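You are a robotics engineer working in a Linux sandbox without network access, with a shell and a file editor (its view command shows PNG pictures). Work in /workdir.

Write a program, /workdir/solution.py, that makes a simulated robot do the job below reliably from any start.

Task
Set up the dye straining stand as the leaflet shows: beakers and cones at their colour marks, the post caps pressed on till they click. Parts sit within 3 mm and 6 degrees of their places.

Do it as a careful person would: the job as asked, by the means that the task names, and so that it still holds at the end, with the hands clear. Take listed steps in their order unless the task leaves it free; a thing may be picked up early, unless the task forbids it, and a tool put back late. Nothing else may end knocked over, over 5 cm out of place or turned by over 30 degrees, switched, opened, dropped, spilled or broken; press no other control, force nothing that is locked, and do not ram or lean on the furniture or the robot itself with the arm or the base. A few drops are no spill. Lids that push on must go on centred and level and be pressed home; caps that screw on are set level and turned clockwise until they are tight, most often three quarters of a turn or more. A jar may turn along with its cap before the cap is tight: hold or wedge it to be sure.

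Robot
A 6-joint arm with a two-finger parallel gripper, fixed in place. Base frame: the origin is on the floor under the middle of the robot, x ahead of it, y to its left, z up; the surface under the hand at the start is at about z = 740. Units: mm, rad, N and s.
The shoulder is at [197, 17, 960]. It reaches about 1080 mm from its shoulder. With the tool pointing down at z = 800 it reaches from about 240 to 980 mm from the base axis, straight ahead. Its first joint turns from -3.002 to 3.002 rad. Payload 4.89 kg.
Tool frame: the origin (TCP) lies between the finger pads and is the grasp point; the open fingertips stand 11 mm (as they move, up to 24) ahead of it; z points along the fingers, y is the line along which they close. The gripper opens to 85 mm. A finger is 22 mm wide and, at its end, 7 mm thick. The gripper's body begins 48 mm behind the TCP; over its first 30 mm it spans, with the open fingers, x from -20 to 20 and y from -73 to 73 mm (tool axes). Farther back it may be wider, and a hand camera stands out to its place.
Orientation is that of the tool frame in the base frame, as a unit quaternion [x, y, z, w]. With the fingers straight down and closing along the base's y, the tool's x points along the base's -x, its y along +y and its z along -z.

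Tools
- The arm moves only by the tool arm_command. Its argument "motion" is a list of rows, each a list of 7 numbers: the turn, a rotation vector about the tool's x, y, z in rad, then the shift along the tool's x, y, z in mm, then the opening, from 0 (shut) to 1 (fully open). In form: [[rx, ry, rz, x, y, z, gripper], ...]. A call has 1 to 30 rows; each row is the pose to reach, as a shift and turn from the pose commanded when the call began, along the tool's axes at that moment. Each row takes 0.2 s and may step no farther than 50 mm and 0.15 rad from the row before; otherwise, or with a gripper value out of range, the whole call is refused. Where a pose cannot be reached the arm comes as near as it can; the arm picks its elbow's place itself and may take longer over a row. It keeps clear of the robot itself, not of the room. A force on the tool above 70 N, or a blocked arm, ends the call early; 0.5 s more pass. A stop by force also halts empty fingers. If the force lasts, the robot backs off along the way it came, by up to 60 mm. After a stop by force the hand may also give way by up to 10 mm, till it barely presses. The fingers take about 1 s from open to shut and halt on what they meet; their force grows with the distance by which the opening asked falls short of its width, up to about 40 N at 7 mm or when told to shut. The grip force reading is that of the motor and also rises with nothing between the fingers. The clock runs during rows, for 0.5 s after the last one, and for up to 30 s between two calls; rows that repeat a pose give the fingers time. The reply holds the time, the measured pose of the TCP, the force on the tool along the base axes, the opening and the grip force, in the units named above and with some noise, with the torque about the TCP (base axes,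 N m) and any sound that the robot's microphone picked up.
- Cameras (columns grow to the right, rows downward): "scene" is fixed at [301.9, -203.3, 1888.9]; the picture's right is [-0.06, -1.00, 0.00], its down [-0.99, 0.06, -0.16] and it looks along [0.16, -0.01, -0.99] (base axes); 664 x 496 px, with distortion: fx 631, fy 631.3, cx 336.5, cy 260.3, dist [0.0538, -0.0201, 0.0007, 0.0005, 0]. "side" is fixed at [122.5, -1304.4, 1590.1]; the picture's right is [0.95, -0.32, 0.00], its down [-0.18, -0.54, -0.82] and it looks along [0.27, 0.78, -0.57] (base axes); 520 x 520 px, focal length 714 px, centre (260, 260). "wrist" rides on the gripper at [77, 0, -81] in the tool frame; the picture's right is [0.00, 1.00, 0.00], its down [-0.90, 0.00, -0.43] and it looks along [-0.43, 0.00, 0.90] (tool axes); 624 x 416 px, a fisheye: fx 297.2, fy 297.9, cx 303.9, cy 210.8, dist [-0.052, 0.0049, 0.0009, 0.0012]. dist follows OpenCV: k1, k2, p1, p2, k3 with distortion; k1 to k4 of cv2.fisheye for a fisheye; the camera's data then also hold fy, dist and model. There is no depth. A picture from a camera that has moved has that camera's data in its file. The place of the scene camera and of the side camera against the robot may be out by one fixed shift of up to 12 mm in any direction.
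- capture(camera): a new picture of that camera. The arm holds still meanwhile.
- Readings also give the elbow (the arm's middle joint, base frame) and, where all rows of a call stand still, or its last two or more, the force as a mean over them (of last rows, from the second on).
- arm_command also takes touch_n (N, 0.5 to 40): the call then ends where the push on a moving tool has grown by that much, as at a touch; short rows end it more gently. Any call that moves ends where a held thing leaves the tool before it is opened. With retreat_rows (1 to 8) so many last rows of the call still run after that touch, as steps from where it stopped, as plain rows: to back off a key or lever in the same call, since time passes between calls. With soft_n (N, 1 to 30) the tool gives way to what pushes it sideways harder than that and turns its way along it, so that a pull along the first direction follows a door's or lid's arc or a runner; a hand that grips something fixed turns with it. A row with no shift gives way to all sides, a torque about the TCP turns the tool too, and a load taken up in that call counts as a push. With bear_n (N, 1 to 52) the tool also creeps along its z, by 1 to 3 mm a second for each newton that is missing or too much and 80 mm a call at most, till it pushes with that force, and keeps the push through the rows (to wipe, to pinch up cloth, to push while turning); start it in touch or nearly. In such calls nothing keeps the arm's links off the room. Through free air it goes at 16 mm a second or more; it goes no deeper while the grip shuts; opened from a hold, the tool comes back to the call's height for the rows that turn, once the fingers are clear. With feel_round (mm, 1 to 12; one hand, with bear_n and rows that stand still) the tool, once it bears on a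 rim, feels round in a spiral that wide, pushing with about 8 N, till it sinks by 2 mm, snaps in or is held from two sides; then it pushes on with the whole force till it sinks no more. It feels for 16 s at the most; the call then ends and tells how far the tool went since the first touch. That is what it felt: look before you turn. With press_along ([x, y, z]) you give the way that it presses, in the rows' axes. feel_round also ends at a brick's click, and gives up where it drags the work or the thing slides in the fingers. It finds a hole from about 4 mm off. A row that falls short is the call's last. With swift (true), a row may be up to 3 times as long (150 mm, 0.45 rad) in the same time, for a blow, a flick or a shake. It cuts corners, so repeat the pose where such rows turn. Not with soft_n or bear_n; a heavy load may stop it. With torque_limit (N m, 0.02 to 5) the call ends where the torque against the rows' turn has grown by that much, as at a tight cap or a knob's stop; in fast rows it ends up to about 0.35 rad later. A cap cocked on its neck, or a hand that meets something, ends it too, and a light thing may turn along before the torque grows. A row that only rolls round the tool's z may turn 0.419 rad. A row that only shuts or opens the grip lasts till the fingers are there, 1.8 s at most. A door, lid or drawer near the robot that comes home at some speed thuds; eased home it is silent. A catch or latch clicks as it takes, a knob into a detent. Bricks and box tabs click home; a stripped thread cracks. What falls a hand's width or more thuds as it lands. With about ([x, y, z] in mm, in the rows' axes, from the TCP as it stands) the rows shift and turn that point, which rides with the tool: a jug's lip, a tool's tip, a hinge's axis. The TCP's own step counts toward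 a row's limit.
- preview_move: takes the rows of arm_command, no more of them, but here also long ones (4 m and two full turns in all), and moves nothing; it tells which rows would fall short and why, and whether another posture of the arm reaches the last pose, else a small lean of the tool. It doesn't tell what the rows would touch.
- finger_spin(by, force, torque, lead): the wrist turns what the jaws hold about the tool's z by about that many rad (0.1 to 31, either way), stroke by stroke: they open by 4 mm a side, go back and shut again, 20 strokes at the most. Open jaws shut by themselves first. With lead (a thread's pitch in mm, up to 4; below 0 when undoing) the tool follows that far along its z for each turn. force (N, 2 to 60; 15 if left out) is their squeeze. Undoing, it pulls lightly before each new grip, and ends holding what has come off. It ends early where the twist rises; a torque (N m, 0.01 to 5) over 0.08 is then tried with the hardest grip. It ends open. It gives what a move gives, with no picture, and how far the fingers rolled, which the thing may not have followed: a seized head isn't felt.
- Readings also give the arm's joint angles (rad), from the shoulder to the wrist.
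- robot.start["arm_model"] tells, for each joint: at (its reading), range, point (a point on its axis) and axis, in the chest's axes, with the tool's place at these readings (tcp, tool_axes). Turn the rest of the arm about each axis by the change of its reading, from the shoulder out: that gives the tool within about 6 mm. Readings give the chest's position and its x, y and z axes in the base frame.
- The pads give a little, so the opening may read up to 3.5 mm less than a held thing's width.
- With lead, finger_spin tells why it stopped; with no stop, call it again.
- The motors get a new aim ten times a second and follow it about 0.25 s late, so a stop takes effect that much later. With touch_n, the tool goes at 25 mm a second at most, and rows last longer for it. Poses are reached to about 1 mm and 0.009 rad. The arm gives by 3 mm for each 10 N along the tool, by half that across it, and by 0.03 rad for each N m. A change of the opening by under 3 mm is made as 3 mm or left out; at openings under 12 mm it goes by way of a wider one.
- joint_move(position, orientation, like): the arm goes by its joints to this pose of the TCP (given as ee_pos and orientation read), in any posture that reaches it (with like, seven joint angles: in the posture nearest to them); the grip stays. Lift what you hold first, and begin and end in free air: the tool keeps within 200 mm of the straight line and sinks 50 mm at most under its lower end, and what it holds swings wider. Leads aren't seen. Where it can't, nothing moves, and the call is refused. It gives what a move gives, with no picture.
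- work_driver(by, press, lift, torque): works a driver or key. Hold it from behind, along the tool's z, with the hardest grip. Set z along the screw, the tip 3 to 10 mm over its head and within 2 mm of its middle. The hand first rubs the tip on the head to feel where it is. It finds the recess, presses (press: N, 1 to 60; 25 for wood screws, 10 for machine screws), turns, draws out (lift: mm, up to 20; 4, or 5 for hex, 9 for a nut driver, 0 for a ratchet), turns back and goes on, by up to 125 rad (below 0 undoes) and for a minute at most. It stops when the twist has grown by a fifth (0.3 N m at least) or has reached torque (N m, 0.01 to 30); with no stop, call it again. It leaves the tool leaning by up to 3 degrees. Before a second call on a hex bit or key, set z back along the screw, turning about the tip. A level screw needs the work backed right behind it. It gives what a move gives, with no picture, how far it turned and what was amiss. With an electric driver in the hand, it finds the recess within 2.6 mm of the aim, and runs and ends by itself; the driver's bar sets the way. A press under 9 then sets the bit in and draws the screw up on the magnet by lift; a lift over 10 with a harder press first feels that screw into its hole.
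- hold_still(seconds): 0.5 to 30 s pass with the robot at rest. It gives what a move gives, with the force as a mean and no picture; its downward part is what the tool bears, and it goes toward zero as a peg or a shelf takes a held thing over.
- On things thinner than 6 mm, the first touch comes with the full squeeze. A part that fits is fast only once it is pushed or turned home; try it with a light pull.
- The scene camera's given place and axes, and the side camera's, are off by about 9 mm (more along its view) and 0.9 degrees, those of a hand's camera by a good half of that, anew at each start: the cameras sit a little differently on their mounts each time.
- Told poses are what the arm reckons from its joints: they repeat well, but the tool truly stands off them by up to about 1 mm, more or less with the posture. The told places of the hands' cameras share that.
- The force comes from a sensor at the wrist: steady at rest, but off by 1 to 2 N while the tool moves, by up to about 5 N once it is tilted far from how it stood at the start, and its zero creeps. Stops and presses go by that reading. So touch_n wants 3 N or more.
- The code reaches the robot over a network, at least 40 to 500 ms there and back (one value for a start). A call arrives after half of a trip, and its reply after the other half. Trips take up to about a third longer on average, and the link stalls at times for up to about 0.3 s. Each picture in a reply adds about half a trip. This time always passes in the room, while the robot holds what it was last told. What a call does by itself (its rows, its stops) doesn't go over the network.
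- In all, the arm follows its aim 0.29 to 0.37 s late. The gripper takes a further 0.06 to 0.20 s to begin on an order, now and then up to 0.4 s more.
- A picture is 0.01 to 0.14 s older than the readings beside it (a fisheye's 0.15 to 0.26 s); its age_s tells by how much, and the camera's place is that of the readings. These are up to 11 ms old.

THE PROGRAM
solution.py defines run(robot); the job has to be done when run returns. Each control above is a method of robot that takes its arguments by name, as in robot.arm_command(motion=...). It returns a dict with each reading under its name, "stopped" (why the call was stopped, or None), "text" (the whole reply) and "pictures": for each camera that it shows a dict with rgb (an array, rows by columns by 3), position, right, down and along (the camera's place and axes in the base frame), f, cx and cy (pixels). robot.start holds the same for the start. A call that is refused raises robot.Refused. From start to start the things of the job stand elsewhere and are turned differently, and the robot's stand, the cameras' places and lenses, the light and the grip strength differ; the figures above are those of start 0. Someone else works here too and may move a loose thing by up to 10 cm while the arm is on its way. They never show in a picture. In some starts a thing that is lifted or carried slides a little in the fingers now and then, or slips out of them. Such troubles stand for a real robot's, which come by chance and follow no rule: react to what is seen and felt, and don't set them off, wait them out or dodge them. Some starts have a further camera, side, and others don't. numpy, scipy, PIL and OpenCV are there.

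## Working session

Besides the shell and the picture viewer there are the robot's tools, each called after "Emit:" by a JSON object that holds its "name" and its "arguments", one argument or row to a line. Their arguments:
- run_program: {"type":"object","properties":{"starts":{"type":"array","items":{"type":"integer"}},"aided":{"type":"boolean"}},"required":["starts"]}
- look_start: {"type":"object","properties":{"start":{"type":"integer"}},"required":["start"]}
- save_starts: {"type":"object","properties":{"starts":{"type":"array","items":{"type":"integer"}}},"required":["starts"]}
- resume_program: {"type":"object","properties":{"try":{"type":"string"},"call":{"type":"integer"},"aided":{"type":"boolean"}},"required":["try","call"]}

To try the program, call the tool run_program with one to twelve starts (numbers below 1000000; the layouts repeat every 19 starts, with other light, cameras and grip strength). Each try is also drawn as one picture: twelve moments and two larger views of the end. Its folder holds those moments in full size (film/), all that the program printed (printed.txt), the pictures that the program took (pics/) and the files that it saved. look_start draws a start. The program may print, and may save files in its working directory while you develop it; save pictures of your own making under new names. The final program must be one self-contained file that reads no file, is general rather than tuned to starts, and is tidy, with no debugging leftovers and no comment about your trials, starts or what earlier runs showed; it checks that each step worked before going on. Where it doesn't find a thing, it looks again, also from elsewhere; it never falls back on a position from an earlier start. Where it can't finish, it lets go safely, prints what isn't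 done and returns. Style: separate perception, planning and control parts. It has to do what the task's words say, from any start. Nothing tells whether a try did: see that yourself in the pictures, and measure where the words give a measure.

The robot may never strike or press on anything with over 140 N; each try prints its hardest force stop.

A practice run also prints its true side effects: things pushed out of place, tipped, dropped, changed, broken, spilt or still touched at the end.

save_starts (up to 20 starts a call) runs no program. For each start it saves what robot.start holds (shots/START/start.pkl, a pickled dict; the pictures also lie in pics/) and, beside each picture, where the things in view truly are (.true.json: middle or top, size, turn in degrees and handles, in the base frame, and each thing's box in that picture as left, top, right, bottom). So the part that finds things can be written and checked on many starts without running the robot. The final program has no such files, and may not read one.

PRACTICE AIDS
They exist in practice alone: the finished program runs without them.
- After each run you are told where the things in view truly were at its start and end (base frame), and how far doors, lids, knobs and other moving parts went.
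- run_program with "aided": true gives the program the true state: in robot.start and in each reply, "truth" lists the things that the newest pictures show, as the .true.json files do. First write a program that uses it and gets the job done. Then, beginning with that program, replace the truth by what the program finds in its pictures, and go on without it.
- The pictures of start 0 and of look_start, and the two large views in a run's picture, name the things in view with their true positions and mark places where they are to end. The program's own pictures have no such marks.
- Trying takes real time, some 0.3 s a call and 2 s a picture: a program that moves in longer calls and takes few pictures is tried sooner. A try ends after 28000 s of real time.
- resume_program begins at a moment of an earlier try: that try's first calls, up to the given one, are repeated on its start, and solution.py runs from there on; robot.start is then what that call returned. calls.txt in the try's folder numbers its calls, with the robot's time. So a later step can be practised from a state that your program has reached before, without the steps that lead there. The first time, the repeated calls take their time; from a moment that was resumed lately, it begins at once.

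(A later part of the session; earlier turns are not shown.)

```bash
cd /workdir && ls && wc -l src/*.py && cat build.sh && cat src/a_geometry.py src/b_shapes.py src/c_kit.py
```

```text
build.sh
dev.txt
pics
runs
shots
solution.py
src
start0
tmp
   96 src/a_geometry.py
  127 src/b_shapes.py
  164 src/c_kit.py
  301 src/d_measure.py
  145 src/e_search.py
  226 src/f_scene.py
  257 src/g_plan.py
   85 src/h_arm.py
  318 src/i_job.py
 1719 total
#!/bin/bash
cd /workdir
if [ "$1" = final ]; then cat src/*.py > solution.py; else cat src/*.py tmp/devtail.py > solution.py; fi
python3 -c "import ast;ast.parse(open('/workdir/solution.py').read())" && wc -l solution.py
"""Assembles the dye straining stand with one arm and its hand camera.

The file has five parts: geometry, the kit's shapes, perception, planning and control.
Lengths are in mm, poses are 4 x 4 matrices in the robot's base frame.
"""
import time
from dataclasses import dataclass
from itertools import permutations, product

import cv2
import numpy as np
from scipy.spatial.transform import Rotation

# ======================================================================================
# Geometry
# ======================================================================================

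X, Y, Z = np.eye(3)


def unit(v):
    return v / np.maximum(np.linalg.norm(v, axis=-1, keepdims=True), 1e-9)


def dot(a, b):
    return np.einsum("...i,...i->...", a, b)


def pose(place=(0, 0, 0), axes=np.eye(3)):
    out = np.eye(4)
    out[:3, :3], out[:3, 3] = axes, place
    return out


def turn(axis, degrees):
    return pose(axes=Rotation.from_rotvec(np.radians(degrees) * unit(np.array(axis, float))).as_matrix())


def shift(x=0.0, y=0.0, z=0.0):
    return pose((x, y, z))


def inverse(frame):
    return np.linalg.inv(frame)


def apply(frame, points):
    return np.asarray(points, float) @ frame[:3, :3].T + frame[:3, 3]


def rotation_vector(frame):
    return Rotation.from_matrix(frame[:3, :3]).as_rotvec()


def nudged(frame, step, about):
    """The frame shifted by step[:3] and turned by step[3:] about a point."""
    axes = cv2.Rodrigues(np.array(step[3:], float))[0]
    return pose(about + step[:3] - axes @ about, axes) @ frame


def angle(a, b):
    return np.degrees(np.arccos(np.clip(unit(a) @ unit(b), -1, 1)))


def heading(vector):
    return np.degrees(np.arctan2(vector[1], vector[0]))


def aligning(a, b):
    """The smallest turn that takes direction a to direction b."""
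    axis = np.cross(a, b)
    if np.linalg.norm(axis) < 1e-9:
        axis = np.cross(a, X if abs(a[0]) < 0.9 else Y)
    return turn(axis, angle(a, b))


def between(a, b, share):
    """The pose that lies that share of the way from a to b."""
    part = Rotation.from_rotvec(share * rotation_vector(inverse(a) @ b)).as_matrix()
    return pose(a[:3, 3] + share * (b[:3, 3] - a[:3, 3]), a[:3, :3] @ part)


def apart(a, b):
    """The distance (mm) and the angle (degrees) between two poses."""
    return np.linalg.norm(a[:3, 3] - b[:3, 3]), np.degrees(np.linalg.norm(rotation_vector(inverse(a) @ b)))


def box_distance(points, middle, half):
    gap = np.abs(points - middle) - half
    return np.linalg.norm(np.maximum(gap, 0), axis=-1) + np.minimum(gap.max(axis=-1), 0)


def circle(count):
    a = (np.arange(count) + 0.5) * 2 * np.pi / count
    return np.stack([np.cos(a), np.sin(a), np.zeros(count)], axis=1)


# ======================================================================================
# The kit's shapes
# ======================================================================================

# A cue weighs red, green and blue so that it is higher on a thing than beside it.
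LIGHT = np.array([0.33, 0.34, 0.33])
WOOD = np.array([1.0, 0.0, -0.9])
CUES = {"yellow": np.array([0.4, 0.5, -0.9]), "pink": np.array([0.6, -0.8, 0.2]),
        "teal": np.array([-0.9, 0.45, 0.45])}
SPACING = 2.5
EDGE, PAINT, RIDGE = 0, 1, 2


class Shape:
    """A rigid thing: the edges that show in a picture, its solid and points on its skin.

    Each edge sample holds its place, its tangent, and for both faces that meet there
    the outward normal and the way into that face.
    """

    def __init__(self, name, cue, height, symmetry=0, top=1, wall=None, contrast=0.2, translucent=False):
        """Symmetry counts the like turns about z (0: round). Top and wall say whether these
        faces are lighter (1) or darker (-1) than the ground; with no wall, only tops give edges."""
        self.name, self.cue, self.height, self.symmetry = name, cue, height, symmetry
        self.top, self.wall, self.contrast, self.translucent = top, wall, contrast, translucent
        self.middle = np.array([0, 0, height / 2])
        self.samples, self.limbs, self.solids, self.hollows, self.skin = [], [], [], [], []

    def add_edge(self, place, tangent, normals, ways, kind=EDGE, cue=None):
        fields = (place, tangent, *normals, *ways, self.cue if cue is None else cue, (kind, 0, 0))
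        self.samples.append(np.stack([np.broadcast_to(f, place.shape) for f in fields], axis=1))

    def add_line(self, a, b, normals, ways, **look):
        a, b = np.array(a, float), np.array(b, float)
        length = np.linalg.norm(b - a)
        along = np.linspace(1.5, length - 1.5, max(2, int(length / SPACING)))
        self.add_edge(a + along[:, None] * unit(b - a), unit(b - a), normals, ways, **look)

    def add_ring(self, centre, radius, normals, ways, **look):
        """Normals and ways are given as (outward, upward)."""
        out = circle(max(int(min(56, 6 * radius)), int(2 * np.pi * radius / SPACING)))
        normals, ways = ([r * out + z * Z for r, z in pairs] for pairs in (normals, ways))
        self.add_edge(centre + radius * out, np.cross(Z, out), normals, ways, **look)

    def add_box(self, middle, half, edges=True, mesh=5.0):
        middle, half = np.array(middle, float), np.array(half, float)
        self.solids.append(lambda p: box_distance(p, middle, half))
        grid = np.stack(np.meshgrid(*[np.linspace(-h, h, int(2 * h / mesh) + 2) for h in half]), -1).reshape(-1, 3)
        self.skin.append(middle + grid[box_distance(grid, 0, half) > -1e-6])
        for k in range(3 if edges else 0):
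            along, first, second = np.roll(np.eye(3), -k, axis=0)
            for a in (first, -first):
                for b in (second, -second):
                    corner = middle + (a + b) * half
                    self.add_line(corner - along * half, corner + along * half, (a, b), (-b, -a))

    def add_bore(self, x, y, radius, low, high, edges=True):
        def distance(p):
            return np.maximum(np.hypot(p[..., 0] - x, p[..., 1] - y) - radius, low - p[..., 2])
        self.hollows.append(distance)
        if edges:
            self.add_ring((x, y, high), radius, ((0, 1), (-1, 0)), ((1, 0), (0, -1)))

    def add_mark(self, x, y, z, half, cue):
        middle, half = np.array([x, y, z], float), np.array([*half, 0.0])
        for out, along in ((X, Y), (-X, Y), (Y, X), (-Y, X)):
            self.add_line(middle + (out - along) * half, middle + (out + along) * half,
                          (Z, Z), (-out, out), kind=PAINT, cue=cue)

    def add_turned(self, profile, rings=(), limbs=(), at=(0, 0), cue=None):
        """A solid of revolution. Its (radius, height) profile runs counter-clockwise."""
        profile, centre = np.array(profile, float), np.array([*at, 0.0])
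        sides = np.roll(profile, -1, axis=0) - profile
        ways = unit(sides)
        normals = ways[:, ::-1] * (1, -1)
        for k in rings:
            self.add_ring(centre + profile[k, 1] * Z, profile[k, 0], (normals[k - 1], normals[k]),
                          (-ways[k - 1], ways[k]), cue=cue)
        for k in limbs:
            self.add_limb(profile[k], profile[k] + sides[k], centre, cue)
        for start, side in zip(profile, sides):
            for radius, z in np.linspace(start, start + side, int(np.linalg.norm(side) / 4) + 2)[:-1]:
                if radius > 0:
                    self.skin.append(centre + z * Z + radius * circle(max(8, int(1.5 * radius))))
        self.solids.append(turned_distance(profile, centre))

    def add_limb(self, start, end, centre=np.zeros(3), cue=None):
        """A round wall, whose outline depends on where it is seen from."""
        start, end = np.array(start, float), np.array(end, float)
        length = np.linalg.norm(end - start)
        way = (end - start) / length
        for along in np.linspace(1, length - 1, max(2, int(length / 1.5))):
            self.limbs.append([*centre[:2], *(start + along * way), *way, *(self.cue if cue is None else cue)])

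    def finish(self):
        self.samples = np.concatenate(self.samples or [np.zeros((0, 8, 3))])
        self.limbs = np.array(self.limbs).reshape(-1, 9)
        self.skin = np.concatenate(self.skin)
        self.skin = self.skin[self.distance(self.skin) < 0.5]
        self.radius = np.linalg.norm(self.skin - self.middle, axis=1).max()
        self.flat = self.radius > 3 * self.height
        return self

    def distance(self, points):
        out = np.min([solid(points) for solid in self.solids], axis=0)
        for hollow in self.hollows:
            out = np.maximum(out, -hollow(points))
        return out


def turned_distance(profile, centre, cell=0.2, border=6.0):
    """The signed distance to a solid of revolution, tabulated over radius and height."""
    low = np.array([0, profile[:, 1].min() - border])
    count = np.ceil((profile.max(axis=0) + border - low) / cell).astype(int)
    inside = np.zeros(count[::-1], np.uint8)
    cv2.fillPoly(inside, [np.round((profile - low) / cell).astype(np.int32)], 1)
    table = cell * (cv2.distanceTransform(1 - inside, cv2.DIST_L2, 5) - cv2.distanceTransform(inside, cv2.DIST_L2, 5))

    def distance(points):
        flat = np.stack([np.hypot(points[..., 0] - centre[0], points[..., 1] - centre[1]), points[..., 2]], -1)
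        index = (flat - low) / cell
        held = np.clip(index, 0, count - 1)
        near = table[(held[..., 1] + 0.5).astype(int), (held[..., 0] + 0.5).astype(int)]
        return near + cell * np.linalg.norm(index - held, axis=-1)
    return distance


COLOURS = ("yellow", "pink", "teal")
MAT_HALF, MAT_HEIGHT = np.array([428.0, 147.5]), 9.0
DECK, SOCKET_FLOOR, ROW, MARK_ROW = 22.0, 6.0, 18.0, -36.0
PITCH, POST_REACH, RECESS_REACH = 74.0, 128.0, 118.0
SLAB, POST_SHOULDER, COLLAR, RACK_TOP = 12.0, 110.0, 52.5, 58.5


def make_mat():
    shape = Shape("mat", -WOOD, MAT_HEIGHT, symmetry=2)
    shape.add_box((0, 0, MAT_HEIGHT / 2), (*MAT_HALF, MAT_HEIGHT / 2), edges=False, mesh=40)
    shape.add_mark(0, 0, MAT_HEIGHT, MAT_HALF, -WOOD)
    return shape.finish()


def make_rack():
    shape = Shape("rack", WOOD, RACK_TOP, symmetry=2)
    shape.add_box((0, 0, RACK_TOP - 4), (113, 31, 4), edges=False)
    for side in (-1, 1):
        shape.add_box((side * 108, 0, RACK_TOP / 2), (5, 31, RACK_TOP / 2), edges=False)
    for k in (-1, 0, 1):
        shape.add_bore(k * PITCH, 0, 25, 0, RACK_TOP, edges=False)
    return shape.finish()


def make_base(mark_cues=(-LIGHT, -LIGHT, -LIGHT)):
    shape = Shape("base", LIGHT, DECK, symmetry=1)
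    shape.add_box((0, 0, DECK / 2), (150, 60, DECK / 2))
    for k, cue in enumerate(mark_cues):
        shape.add_mark((k - 1) * PITCH, MARK_ROW, DECK + 0.25, (17.9, 10.9), cue)
    shape.add_bore(RECESS_REACH, MARK_ROW, 12.5, SOCKET_FLOOR, DECK, edges=False)
    for side in (-1, 1):
        shape.add_turned([(0, DECK), (4, DECK), (4, 33), (0, 33)], at=(side * PITCH / 2, ROW))
        middle = np.array([side * POST_REACH, ROW, DECK])
        shape.hollows.append(lambda p, m=middle: box_distance(p, m, (11.5, 11.5, DECK - SOCKET_FLOOR)))
    return shape.finish()


def make_slab(name, cue, half_length, hole_radius, pin_reach, pin_radius):
    shape = Shape(name, cue, SLAB, symmetry=2)
    shape.add_box((0, 0, SLAB / 2), (half_length, 29, SLAB / 2))
    for k in (-1, 0, 1):
        shape.add_bore(k * PITCH, 0, hole_radius, -SLAB, SLAB)
    for side in (-1, 1):
        shape.add_bore(side * pin_reach, 0, pin_radius, -SLAB, SLAB)
    return shape.finish()


def make_post():
    shape = Shape("post", WOOD, 134, symmetry=4, top=0, wall=-1)
    shape.add_box((0, 0, POST_SHOULDER / 2), (11, 11, POST_SHOULDER / 2))
    shape.add_turned([(0, 109), (4.9, 109), (4.9, 131), (3.4, 134), (0, 134)], rings=(3,), limbs=(1,), cue=-WOOD)
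    return shape.finish()


def make_beaker(colour):
    shape = Shape(colour + " beaker", CUES[colour], 58, contrast=0.3, translucent=True)
    shape.add_turned([(0, 0), (24, 0), (24, 58), (22.5, 58), (22.5, 2), (0, 2)])
    for height, way in ((31.4, 1), (50.7, -1)):
        shape.add_ring((0, 0, height), 24.2, ((1, 0), (1, 0)), ((0, way), (0, -way)), kind=PAINT)
    shape.add_limb((24.4, 31.4), (24.4, 50.7))
    shape.add_ring((0, 0, 58.7), 23.3, ((0, 1), (0, 1)), ((1, 0), (1, 0)), kind=RIDGE)
    return shape.finish()


def make_cone(colour):
    shape = Shape(colour + " cone", CUES[colour], 69, top=0, wall=0, contrast=0.4)
    shape.add_turned([(2, 0), (4, 0), (4, 16), (23.5, 42), (23.5, COLLAR), (28.1, COLLAR), (28.1, 69), (25, 69),
                      (25, 55), (20.4, 55), (20.4, 43), (2, 18)], rings=(5, 6, 7, 9), limbs=(5,))
    return shape.finish()


def make_sieve():
    shape = Shape("sieve", LIGHT, 21, contrast=0.3)
    shape.add_turned([(0, 0), (24.5, 0), (24.5, 10), (28.1, 10), (28.1, 21), (22.8, 21), (22.8, 2), (0, 2)],
                     rings=(4, 5))
    return shape.finish()


def make_cap():
    shape = Shape("cap", -LIGHT, 18, top=0, wall=0, contrast=0.4)
    shape.add_turned([(5.1, 0), (11, 0), (11, 13.2), (8.2, 18), (0, 18), (0, 13), (5.1, 13)],
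                     rings=(1, 2, 3), limbs=(1,))
    shape.add_ring((0, 0, 0), 5.1, ((0, -1), (-1, 0)), ((1, 0), (0, 1)), cue=LIGHT)
    return shape.finish()


def make_pestle():
    shape = Shape("pestle", -LIGHT, 92, top=0, wall=0, contrast=0.35)
    shape.add_turned([(0, 0), (9.7, 0), (11.8, 2), (11.8, 22), (6.8, 36.5), (8.2, 88), (5.3, 92), (0, 92)],
                     rings=(1, 2, 5), limbs=(2, 3, 4))
    return shape.finish()


MAT, RACK, BASE, POST = make_mat(), make_rack(), make_base(), make_post()
PLATE = make_slab("well plate", LIGHT, 106.2, 24.7, PITCH / 2, 4.5)
BRIDGE = make_slab("bridge", 0.7 * WOOD, 145.2, 24.3, POST_REACH, 5.4)
BEAKERS = {colour: make_beaker(colour) for colour in COLOURS}
CONES = {colour: make_cone(colour) for colour in COLOURS}
SIEVE, CAP, PESTLE = make_sieve(), make_cap(), make_pestle()


@dataclass(eq=False)
class Step:
    """One part's place in the stand."""
    name: str
    shape: Shape
    seat: np.ndarray      # the part's pose on the base
    holders: tuple        # the things that take it
    entry: float          # how far above its seat it first meets them


def leaflet(colours):
    """The leaflet's stages in their order, for the colours of the marks along the row."""
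    row = [((k - 1) * PITCH, colour) for k, colour in enumerate(colours)]
    ends = [(-POST_REACH, "first"), (POST_REACH, "second")]
    shoulder = SOCKET_FLOOR + POST_SHOULDER
    cone = shoulder + SLAB - COLLAR
    return [
        [Step("well plate", PLATE, shift(0, ROW, DECK), ("base",), 11)],
        [Step(f"{end} post", POST, shift(x, ROW, SOCKET_FLOOR), ("base",), 16) for x, end in ends],
        [Step(f"{colour} beaker", BEAKERS[colour], shift(x, ROW, DECK), ("well plate",), 12) for x, colour in row],
        [Step("bridge", BRIDGE, shift(0, ROW, shoulder), ("first post", "second post"), 24)],
        [Step(f"{end} cap", CAP, shift(x, ROW, shoulder + SLAB), (f"{end} post",), 12) for x, end in ends],
        [Step(f"{colour} cone", CONES[colour], shift(x, ROW, cone), ("bridge",), 24) for x, colour in row],
        [Step(f"sieve for the {colour} cone", SIEVE, shift(x, ROW, cone + 59), (f"{colour} cone",), 10)
         for x, colour in row],
        [Step("pestle", PESTLE, shift(RECESS_REACH, MARK_ROW, SOCKET_FLOOR), ("base",), 16)]]


# The hand as boxes (middle, half size) in the tool frame.

PAD_HALF_WIDTH = 11.0
BOX_OUTLINE = np.array([p for p in np.ndindex(3, 3, 3) if p.count(1) <= 1]) - 1.0


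def span(x, y, z):
    ends = np.array([x, y, z], float)
    return ends.mean(axis=1), np.abs(ends[:, 1] - ends[:, 0]) / 2


PALM = span((-20, 20), (-45, 45), (-80, -55))
HAND_BODY = [PALM, span((-39, 39), (-39, 39), (-150, -76)), span((-46, 46), (-46, 46), (-240, -140)),
             span((62, 104), (-20, 20), (-116, -74)), span((35, 70), (-10, 10), (-135, -95)),
             span((-64, -35), (-22, 22), (-140, -92))]


def fingertip(opening):
    """How far the fingertips stand ahead of the TCP."""
    return np.sqrt(57 ** 2 - (opening / 2 - 6) ** 2) - 32.8


def finger_boxes(opening):
    inner, tip, boxes = opening / 2, fingertip(opening), []
    knuckle, elbow = 62 + 0.13 * opening, inner + 32
    for side in (-1, 1):
        for half_width, ys, zs in ((PAD_HALF_WIDTH, (inner, inner + 7.5), (tip - 38, tip)),
                                   (8, (inner + 7, inner + 13.5), (tip - 45, tip - 8)),
                                   (19.5, (inner, elbow), (tip - 55, tip - 38)),
                                   (19.5, (inner * 0.6, (elbow + knuckle) / 2), (tip - 72, tip - 50)),
                                   (19.5, (inner * 0.3, knuckle), (-95, tip - 64))):
            boxes.append(span((-half_width, half_width), side * np.array(ys), zs))
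    return boxes
```

```bash
cd /workdir && cat src/h_arm.py src/i_job.py
```

```text
# ======================================================================================
# Control: the arm
# ======================================================================================

GIVE = 0.36     # mm for each newton along the tool


class Arm:
    """Moves the tool to poses in the base frame and keeps the last readings."""

    def __init__(self, robot):
        self.robot, self.reading = robot, robot.start
        self.mount = NOMINAL_MOUNT
        self.bias = np.zeros(3)
        self.aim = self.measured
        self.grip = min(self.opening, FULL_OPENING)
        self.heard = ""

    @property
    def measured(self):
        axes = Rotation.from_quat(self.reading["orientation"]).as_matrix()
        return pose(np.array(self.reading["ee_pos"]) + self.bias, axes)

    @property
    def opening(self):
        return self.reading["opening"]

    @property
    def force(self):
        return np.array(self.reading["force"])

    @property
    def joints(self):
        return np.array(self.reading["joint angles"])

    def rows_to(self, targets, step):
        rows, last = [], self.aim
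        for target in targets:
            distance, turning = apart(last, target)
            count = int(max(distance / step, turning / 7.5)) + 1
            rows += [between(last, target, (k + 1) / count) for k in range(count)]
            last = target
        return rows

    def motion(self, poses):
        changes = [inverse(self.aim) @ at for at in poses]
        return [[*map(float, rotation_vector(c)), *map(float, c[:3, 3]), self.grip / FULL_OPENING] for c in changes]

    def could_follow(self, poses):
        return "fall short" not in self.robot.preview_move(motion=self.motion(poses[-30:]))["text"]

    def send(self, poses, **options):
        self.reading = self.robot.arm_command(motion=self.motion(poses), **options)
        self.heard += self.reading["text"]
        distance, turning = apart(self.measured, poses[-1])
        arrived = not self.reading["stopped"] and distance < 5 and turning < 2
        self.aim = poses[-1] if arrived else self.measured
        return arrived

    def move(self, *targets, step=42.0, **options):
        """Goes through the poses in straight lines. Tells whether it got to the last one."""
        rows = self.rows_to(targets, step)
        return all(self.send(rows[k:k + 30], **options) for k in range(0, len(rows), 30))

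    def set_grip(self, opening):
        self.grip = float(np.clip(opening, 0, FULL_OPENING))
        self.send([self.aim])

    def bear(self, force, rows, **options):
        """Pushes straight down with that force for some rows, then eases off. Returns the pose it got to."""
        self.send([self.aim] * rows, bear_n=force, press_along=[float(v) for v in -self.aim[2, :3]], **options)
        reached = self.measured
        self.aim = shift(z=-GIVE * max(self.force[2], 0)) @ reached
        self.move(reached, step=3)
        return reached

    def look(self):
        """A picture from the hand at rest. The camera's told place is the finest reading of the tool's pose."""
        time.sleep(0.35)
        view = View(self.robot.capture(camera="wrist")["pictures"]["wrist"], self.mount, self.opening)
        self.bias = view.tool[:3, 3] - self.reading["ee_pos"]
        self.aim = view.tool
        return view


# ======================================================================================
# Control: the job
# ======================================================================================

TABLE_GUESS = 740.0


class Setback(Exception):
    """A step went wrong in a way that a fresh try may mend."""


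class Job:
    """Works through the leaflet, looking before and after each step."""

    def __init__(self, robot):
        self.arm, self.kinematics = Arm(robot), Kinematics(robot.start)
        self.scene = self.planner = None
        self.stages = leaflet(COLOURS)
        self.held = None        # the part in the fingers, in the tool's frame
        self.origin = None      # the plan by which it was taken
        self.shunned = []       # tool poses at which a grip has failed

    # Moving and looking

    def carried(self, tool):
        return [self.held.at(tool @ self.held.pose)] if self.held else []

    def gripping(self):
        return -4.5 < self.arm.opening - HOLDS[self.held.shape].width < 2.5

    def move(self, *targets, **options):
        """Moves the arm, and notices if the held part is lost on the way."""
        arrived = self.arm.move(*targets, **options)
        if self.held and not self.gripping():
            fallen, self.held = self.carried(self.arm.measured)[0], None
            self.scene.add(fallen)
            raise Setback(f"the {fallen.shape.name} slipped out of the fingers")
        return arrived

    def way_to(self, target):
        if np.less(apart(self.arm.aim, target), (15, 12)).all():
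            return [target]
        return self.planner.route(self.arm.aim, self.arm.joints[self.kinematics.live], target, self.held)

    def allowed(self, first, last):
        return self.arm.could_follow(self.way_to(first) + [last])

    def travel(self, target):
        return self.move(*self.way_to(target))

    def look_from(self, place, height, yaw=0.0, pitch=5.0):
        """A view from above a place, or from as near to there as the arm reaches."""
        inward = unit((self.scene.base.middle - place) * (1, 1, 0))
        for k in range(8):
            target = pointing_down(*(place + 30 * k * inward)[:2], self.scene.level + height, yaw, pitch)
            if self.kinematics.solve(target) is not None:
                self.travel(target)
                break
        return self.arm.look()

    # Taking stock

    def find_stand(self):
        """Finds the base, and learns from several views of it how the camera sits on the hand."""
        arm, level = self.arm, TABLE_GUESS + MAT_HEIGHT
        height = level + 320
        arm.grip = FULL_OPENING
        arm.move(shift(z=max(height - arm.aim[2, 3], 0)) @ arm.aim)
        for bearing, reach in product((-33, 0, -60, 30), (530, 680, 400)):
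            arm.move(pointing_down(*apply(turn(Z, bearing), reach * X)[:2], height))
            views = [arm.look()]
            base = find_base(views[0], level)
            if base:
                break
        else:
            raise Setback("the stand's base was not found")
        self.scene = Scene(base)
        self.planner = Planner(self.kinematics, self.scene, self.allowed)
        for yaw, pitch in ((0, -18), (0, 25), (80, 0), (-90, 0)):
            target = pointing_down(*base.middle[:2], self.scene.level + 190, yaw, pitch)
            if self.kinematics.solve(target) is not None:
                self.travel(target)
                views.append(arm.look())
        arm.mount, base = calibrate(base, views)
        colours = read_marks(base, views)
        self.stages = leaflet(colours)
        base = Body(make_base([CUES[colour] for colour in colours]), base.pose)
        arm.mount, base = calibrate(base, views)
        self.scene = self.planner.scene = Scene(base)
        return views[0]

    def survey(self, overview):
        """Looks along the table till every part has been seen."""
        scene, steps = self.scene, [step for stage in self.stages for step in stage]
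        for forward, sideways, yaw in ((-45, (-390, -195, 0, 195, 390), 0), (60, (480, 290, 90, -90, -290, -480), -25),
                                       (-130, (-480, -290, -90, 90, 290, 480), 25)):
            views = [self.look_from(scene.base.middle + (forward, y, 0), 260, yaw) for y in sideways]
            if scene.mat is None and overview:
                scene.find_mat([overview] + views)
            if not scene.add_parts(steps, views):
                return

    def seek(self, name):
        """Looks for a loose part from several sides, then all over the table."""
        body, views = self.scene.bodies[name], []
        self.arm.grip = FULL_OPENING
        for offset, yaw in (((0, 0, 0), 0), ((0, 90, 0), -50), ((0, -90, 0), 50), ((90, 0, 0), 0), ((-110, 0, 0), 0)):
            views.append(self.look_from(body.middle + offset, 240, yaw))
            if len(views) > 1 and self.scene.locate(name, views[-3:]):
                return
        del self.scene.bodies[name]
        self.survey(None)

    # Picking up

    def choose(self, step):
        """A loose part for the step and a plan for it: straight to its seat if that can be."""
        scene = self.scene
        if not scene.loose(step.shape):
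            self.survey(None)
        names = sorted(scene.loose(step.shape), key=lambda name: (angle(scene.bodies[name].axis, Z) > 30, np.linalg.norm(
            scene.bodies[name].middle - scene.base.middle)))
        goals = spun_poses(Body(step.shape, scene.seat(step)))
        for name in names:
            if plan := self.planner.transfer(name, goals, shunned=self.shunned):
                return name, plan, True
        for name in names:
            if plan := self.planner.regrip(name, self.shunned):
                return name, plan, False
        if names:
            self.seek(names[0])
        raise Setback(f"no {step.shape.name} was found that the hand can take")

    def approach(self, name, plan):
        """Stops above the part and measures it. Tells whether the plan still holds."""
        scene, body = self.scene, self.scene.bodies[name]
        self.arm.grip = FULL_OPENING
        if not self.travel(backed_off(plan.start @ plan.grip, body)):
            self.shunned.append(plan.start @ plan.grip)
            raise Setback(f"the arm did not get to the {body.shape.name}")
        view = self.arm.look()
        scene.review(view)
        if not scene.locate(name, [view]):
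            self.seek(name)
            return False
        body = scene.bodies[name]
        start = like_pose(body, plan.start)
        distance, turning = apart(start, plan.start)
        plan.start, hand = start, Hand(plan.opening, HOLDS[body.shape].width)
        return distance < 12 and turning < 8 and self.planner.cost(start @ plan.grip, body, hand, scene.others(name)) < 90

    def grasp(self, name, plan):
        arm, body = self.arm, self.scene.bodies[name]
        tool = plan.start @ plan.grip
        back = backed_off(tool, body)
        arm.grip = plan.opening
        arm.move(*[back] * 4)
        if arm.move(tool, step=5, touch_n=4) or apart(arm.aim, tool)[0] < 2.5:
            sunk = apply(inverse(tool), arm.measured[:3, 3])[2]
            arm.set_grip(HOLDS[body.shape].width - 8)
            self.held, self.origin = body.at(shift(z=-sunk) @ inverse(plan.grip)), plan
            if self.gripping():
                del self.scene.bodies[name]
                return
            self.held = None
            arm.set_grip(plan.opening)
        self.shunned.append(tool)
        arm.move(back, step=15)
        raise Setback(f"the fingers did not close on the {body.shape.name}")

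    # Setting down

    def watch_held(self):
        """A view in which the held part has been measured anew."""
        view = self.arm.look()
        sighting = fit_held(self.carried(view.tool)[0], view, self.scene.others())
        if sighting.support > 0.4:
            self.held = self.held.at(inverse(view.tool) @ sighting.body.pose)
        return view

    def holding_at(self, at, rise=0.0):
        """The tool's pose that puts the held part at a pose, or that far above it."""
        return shift(z=rise) @ at @ inverse(self.held.pose)

    def let_go(self, opening):
        """Opens the fingers and backs away. Returns the name of the part, which is loose again."""
        arm, body = self.arm, self.carried(self.arm.measured)[0]
        self.held = None
        arm.set_grip(opening)
        arm.move(backed_off(arm.aim, body), step=14)
        return self.scene.add(body)

    def set_down(self, goal, opening):
        """Sets the held part on the mat, softly."""
        self.move(shift(z=40) @ self.arm.aim, step=14)
        self.travel(self.holding_at(goal, 35))
        self.watch_held()
        self.move(self.holding_at(goal, 8), step=10)
        self.move(self.holding_at(goal, -4), step=1, touch_n=3)
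        return self.let_go(opening)

    def line_up(self, step, goal, views):
        """Brings the held part just above its seat, going by pictures of both. Returns the seat."""
        scene = self.scene
        for _ in range(4):
            views[1:] = [self.watch_held()]
            held = self.carried(views[-1].tool)
            scene.fit_stand(views, held)
            for name in step.holders:
                if name in scene.seated:
                    scene.fit_seated(name, views, held)
            goal = like_pose(Body(step.shape, scene.seat(step)), goal)
            hover = self.holding_at(goal, step.entry + 7)
            distance, turning = apart(self.arm.aim, hover)
            if not self.move(hover, step=15):
                raise Setback(f"the {step.name} could not be brought over its place")
            if distance < 1.5 and turning < 0.6:
                break
        return goal

    def insert(self, step, plan):
        """Lowers the held part into its seat, and tries again where it comes to rest too high."""
        arm, goal = self.arm, plan.goal
        self.move(shift(z=60) @ arm.aim, step=15)
        aside = shift(y=60 * step.shape.flat)
        if not self.travel(self.holding_at(goal, step.entry + 45) @ aside):
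            raise Setback(f"the {step.name} could not be carried to the stand")
        views = [self.watch_held()]
        self.scene.review(views[0], self.carried(views[0].tool))
        self.scene.fit_stand(views, self.carried(views[0].tool))
        goal = like_pose(Body(step.shape, self.scene.seat(step)), goal)
        self.move(self.holding_at(goal, step.entry + 45), self.holding_at(goal, step.entry + 7), step=20)
        for miss in (0 * X, 0 * X, X, -X, Y, -Y):
            goal = self.line_up(step, goal, views)
            aim = goal @ pose(1.2 * miss)
            self.move(self.holding_at(aim, step.entry + 3), step=4)
            self.move(self.holding_at(aim, -3), step=1.5, touch_n=5)
            if self.settled(step, goal):
                return
            self.move(self.holding_at(goal, step.entry + 7), step=5)
        raise Setback(f"the {step.name} would not go into its place")

    def height_over(self, goal):
        return misfit(self.carried(self.arm.measured)[0], goal)[1]

    def settled(self, step, goal):
        """Whether the held part is down in its seat; a cap is pressed home for that."""
        if step.shape is CAP:
            return self.height_over(goal) < 9 and self.press_cap()
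        if 1.8 < self.height_over(goal) < step.entry - 2.5:
            self.arm.bear(9, 6, soft_n=2)
            self.watch_held()
        return self.height_over(goal) < 1.8

    def press_cap(self):
        """Presses the cap on, harder if need be. Tells whether it clicked."""
        self.arm.heard = ""
        for force in (32, 44):
            self.arm.bear(force, 8)
            if "snap" in self.arm.heard or "click" in self.arm.heard:
                return True
        return False

    def verify(self, step, name):
        """Checks by sight that the part is in its seat, and counts it to the stand if so."""
        scene, views = self.scene, []
        self.arm.set_grip(FULL_OPENING)
        for offset in (0 * X, 35 * Y + 20 * Z, -35 * Y + 20 * Z):
            if views:
                self.arm.move(pose(offset[2] * Z) @ views[0].tool @ pose(offset * Y))
            views.append(self.arm.look())
            scene.fit_stand(views)
            seat = like_pose(Body(step.shape, scene.seat(step)), scene.bodies[name].pose)
            swing = step.shape.radius / 20
            sighting = fit(Body(step.shape, seat), views, scene.others(name), (3, 3, 3), (swing, swing, 3))
            sideways, upward, turning = misfit(sighting.body, seat)
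            if sighting.support > 0.45 and sideways < 2 and abs(upward) < 2.2 and turning < 3.5:
                del scene.bodies[name]
                scene.bodies[step.name], scene.seated[step.name] = Body(step.shape, seat), step
                for _ in range(2):
                    scene.fit_seated(step.name, views)
                return
        scene.bodies[name] = sighting.body
        raise Setback(f"the {step.name} does not sit in its place")

    # The whole job

    def attempt(self, step):
        for _ in range(5):
            name, plan, final = self.choose(step)
            if self.approach(name, plan):
                self.grasp(name, plan)
                if final:
                    self.insert(step, plan)
                    return self.verify(step, self.let_go(plan.opening))
                self.set_down(plan.goal, plan.opening)
        raise Setback(f"the {step.name} could not be taken the right way up")

    def run(self):
        self.survey(self.find_stand())
        for stage in self.stages:
            for step in stage * 3:
                if step.name not in self.scene.seated:
                    try:
                        self.attempt(step)
                    except Setback as setback:
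                        print(f"Setback: {setback}.")
                        if self.held:
                            self.set_down(self.origin.start, self.origin.opening)
            if any(step.name not in self.scene.seated for step in stage):
                break
        self.arm.move(shift(z=100) @ self.arm.aim)


def run(robot):
    Job(robot).run()
```

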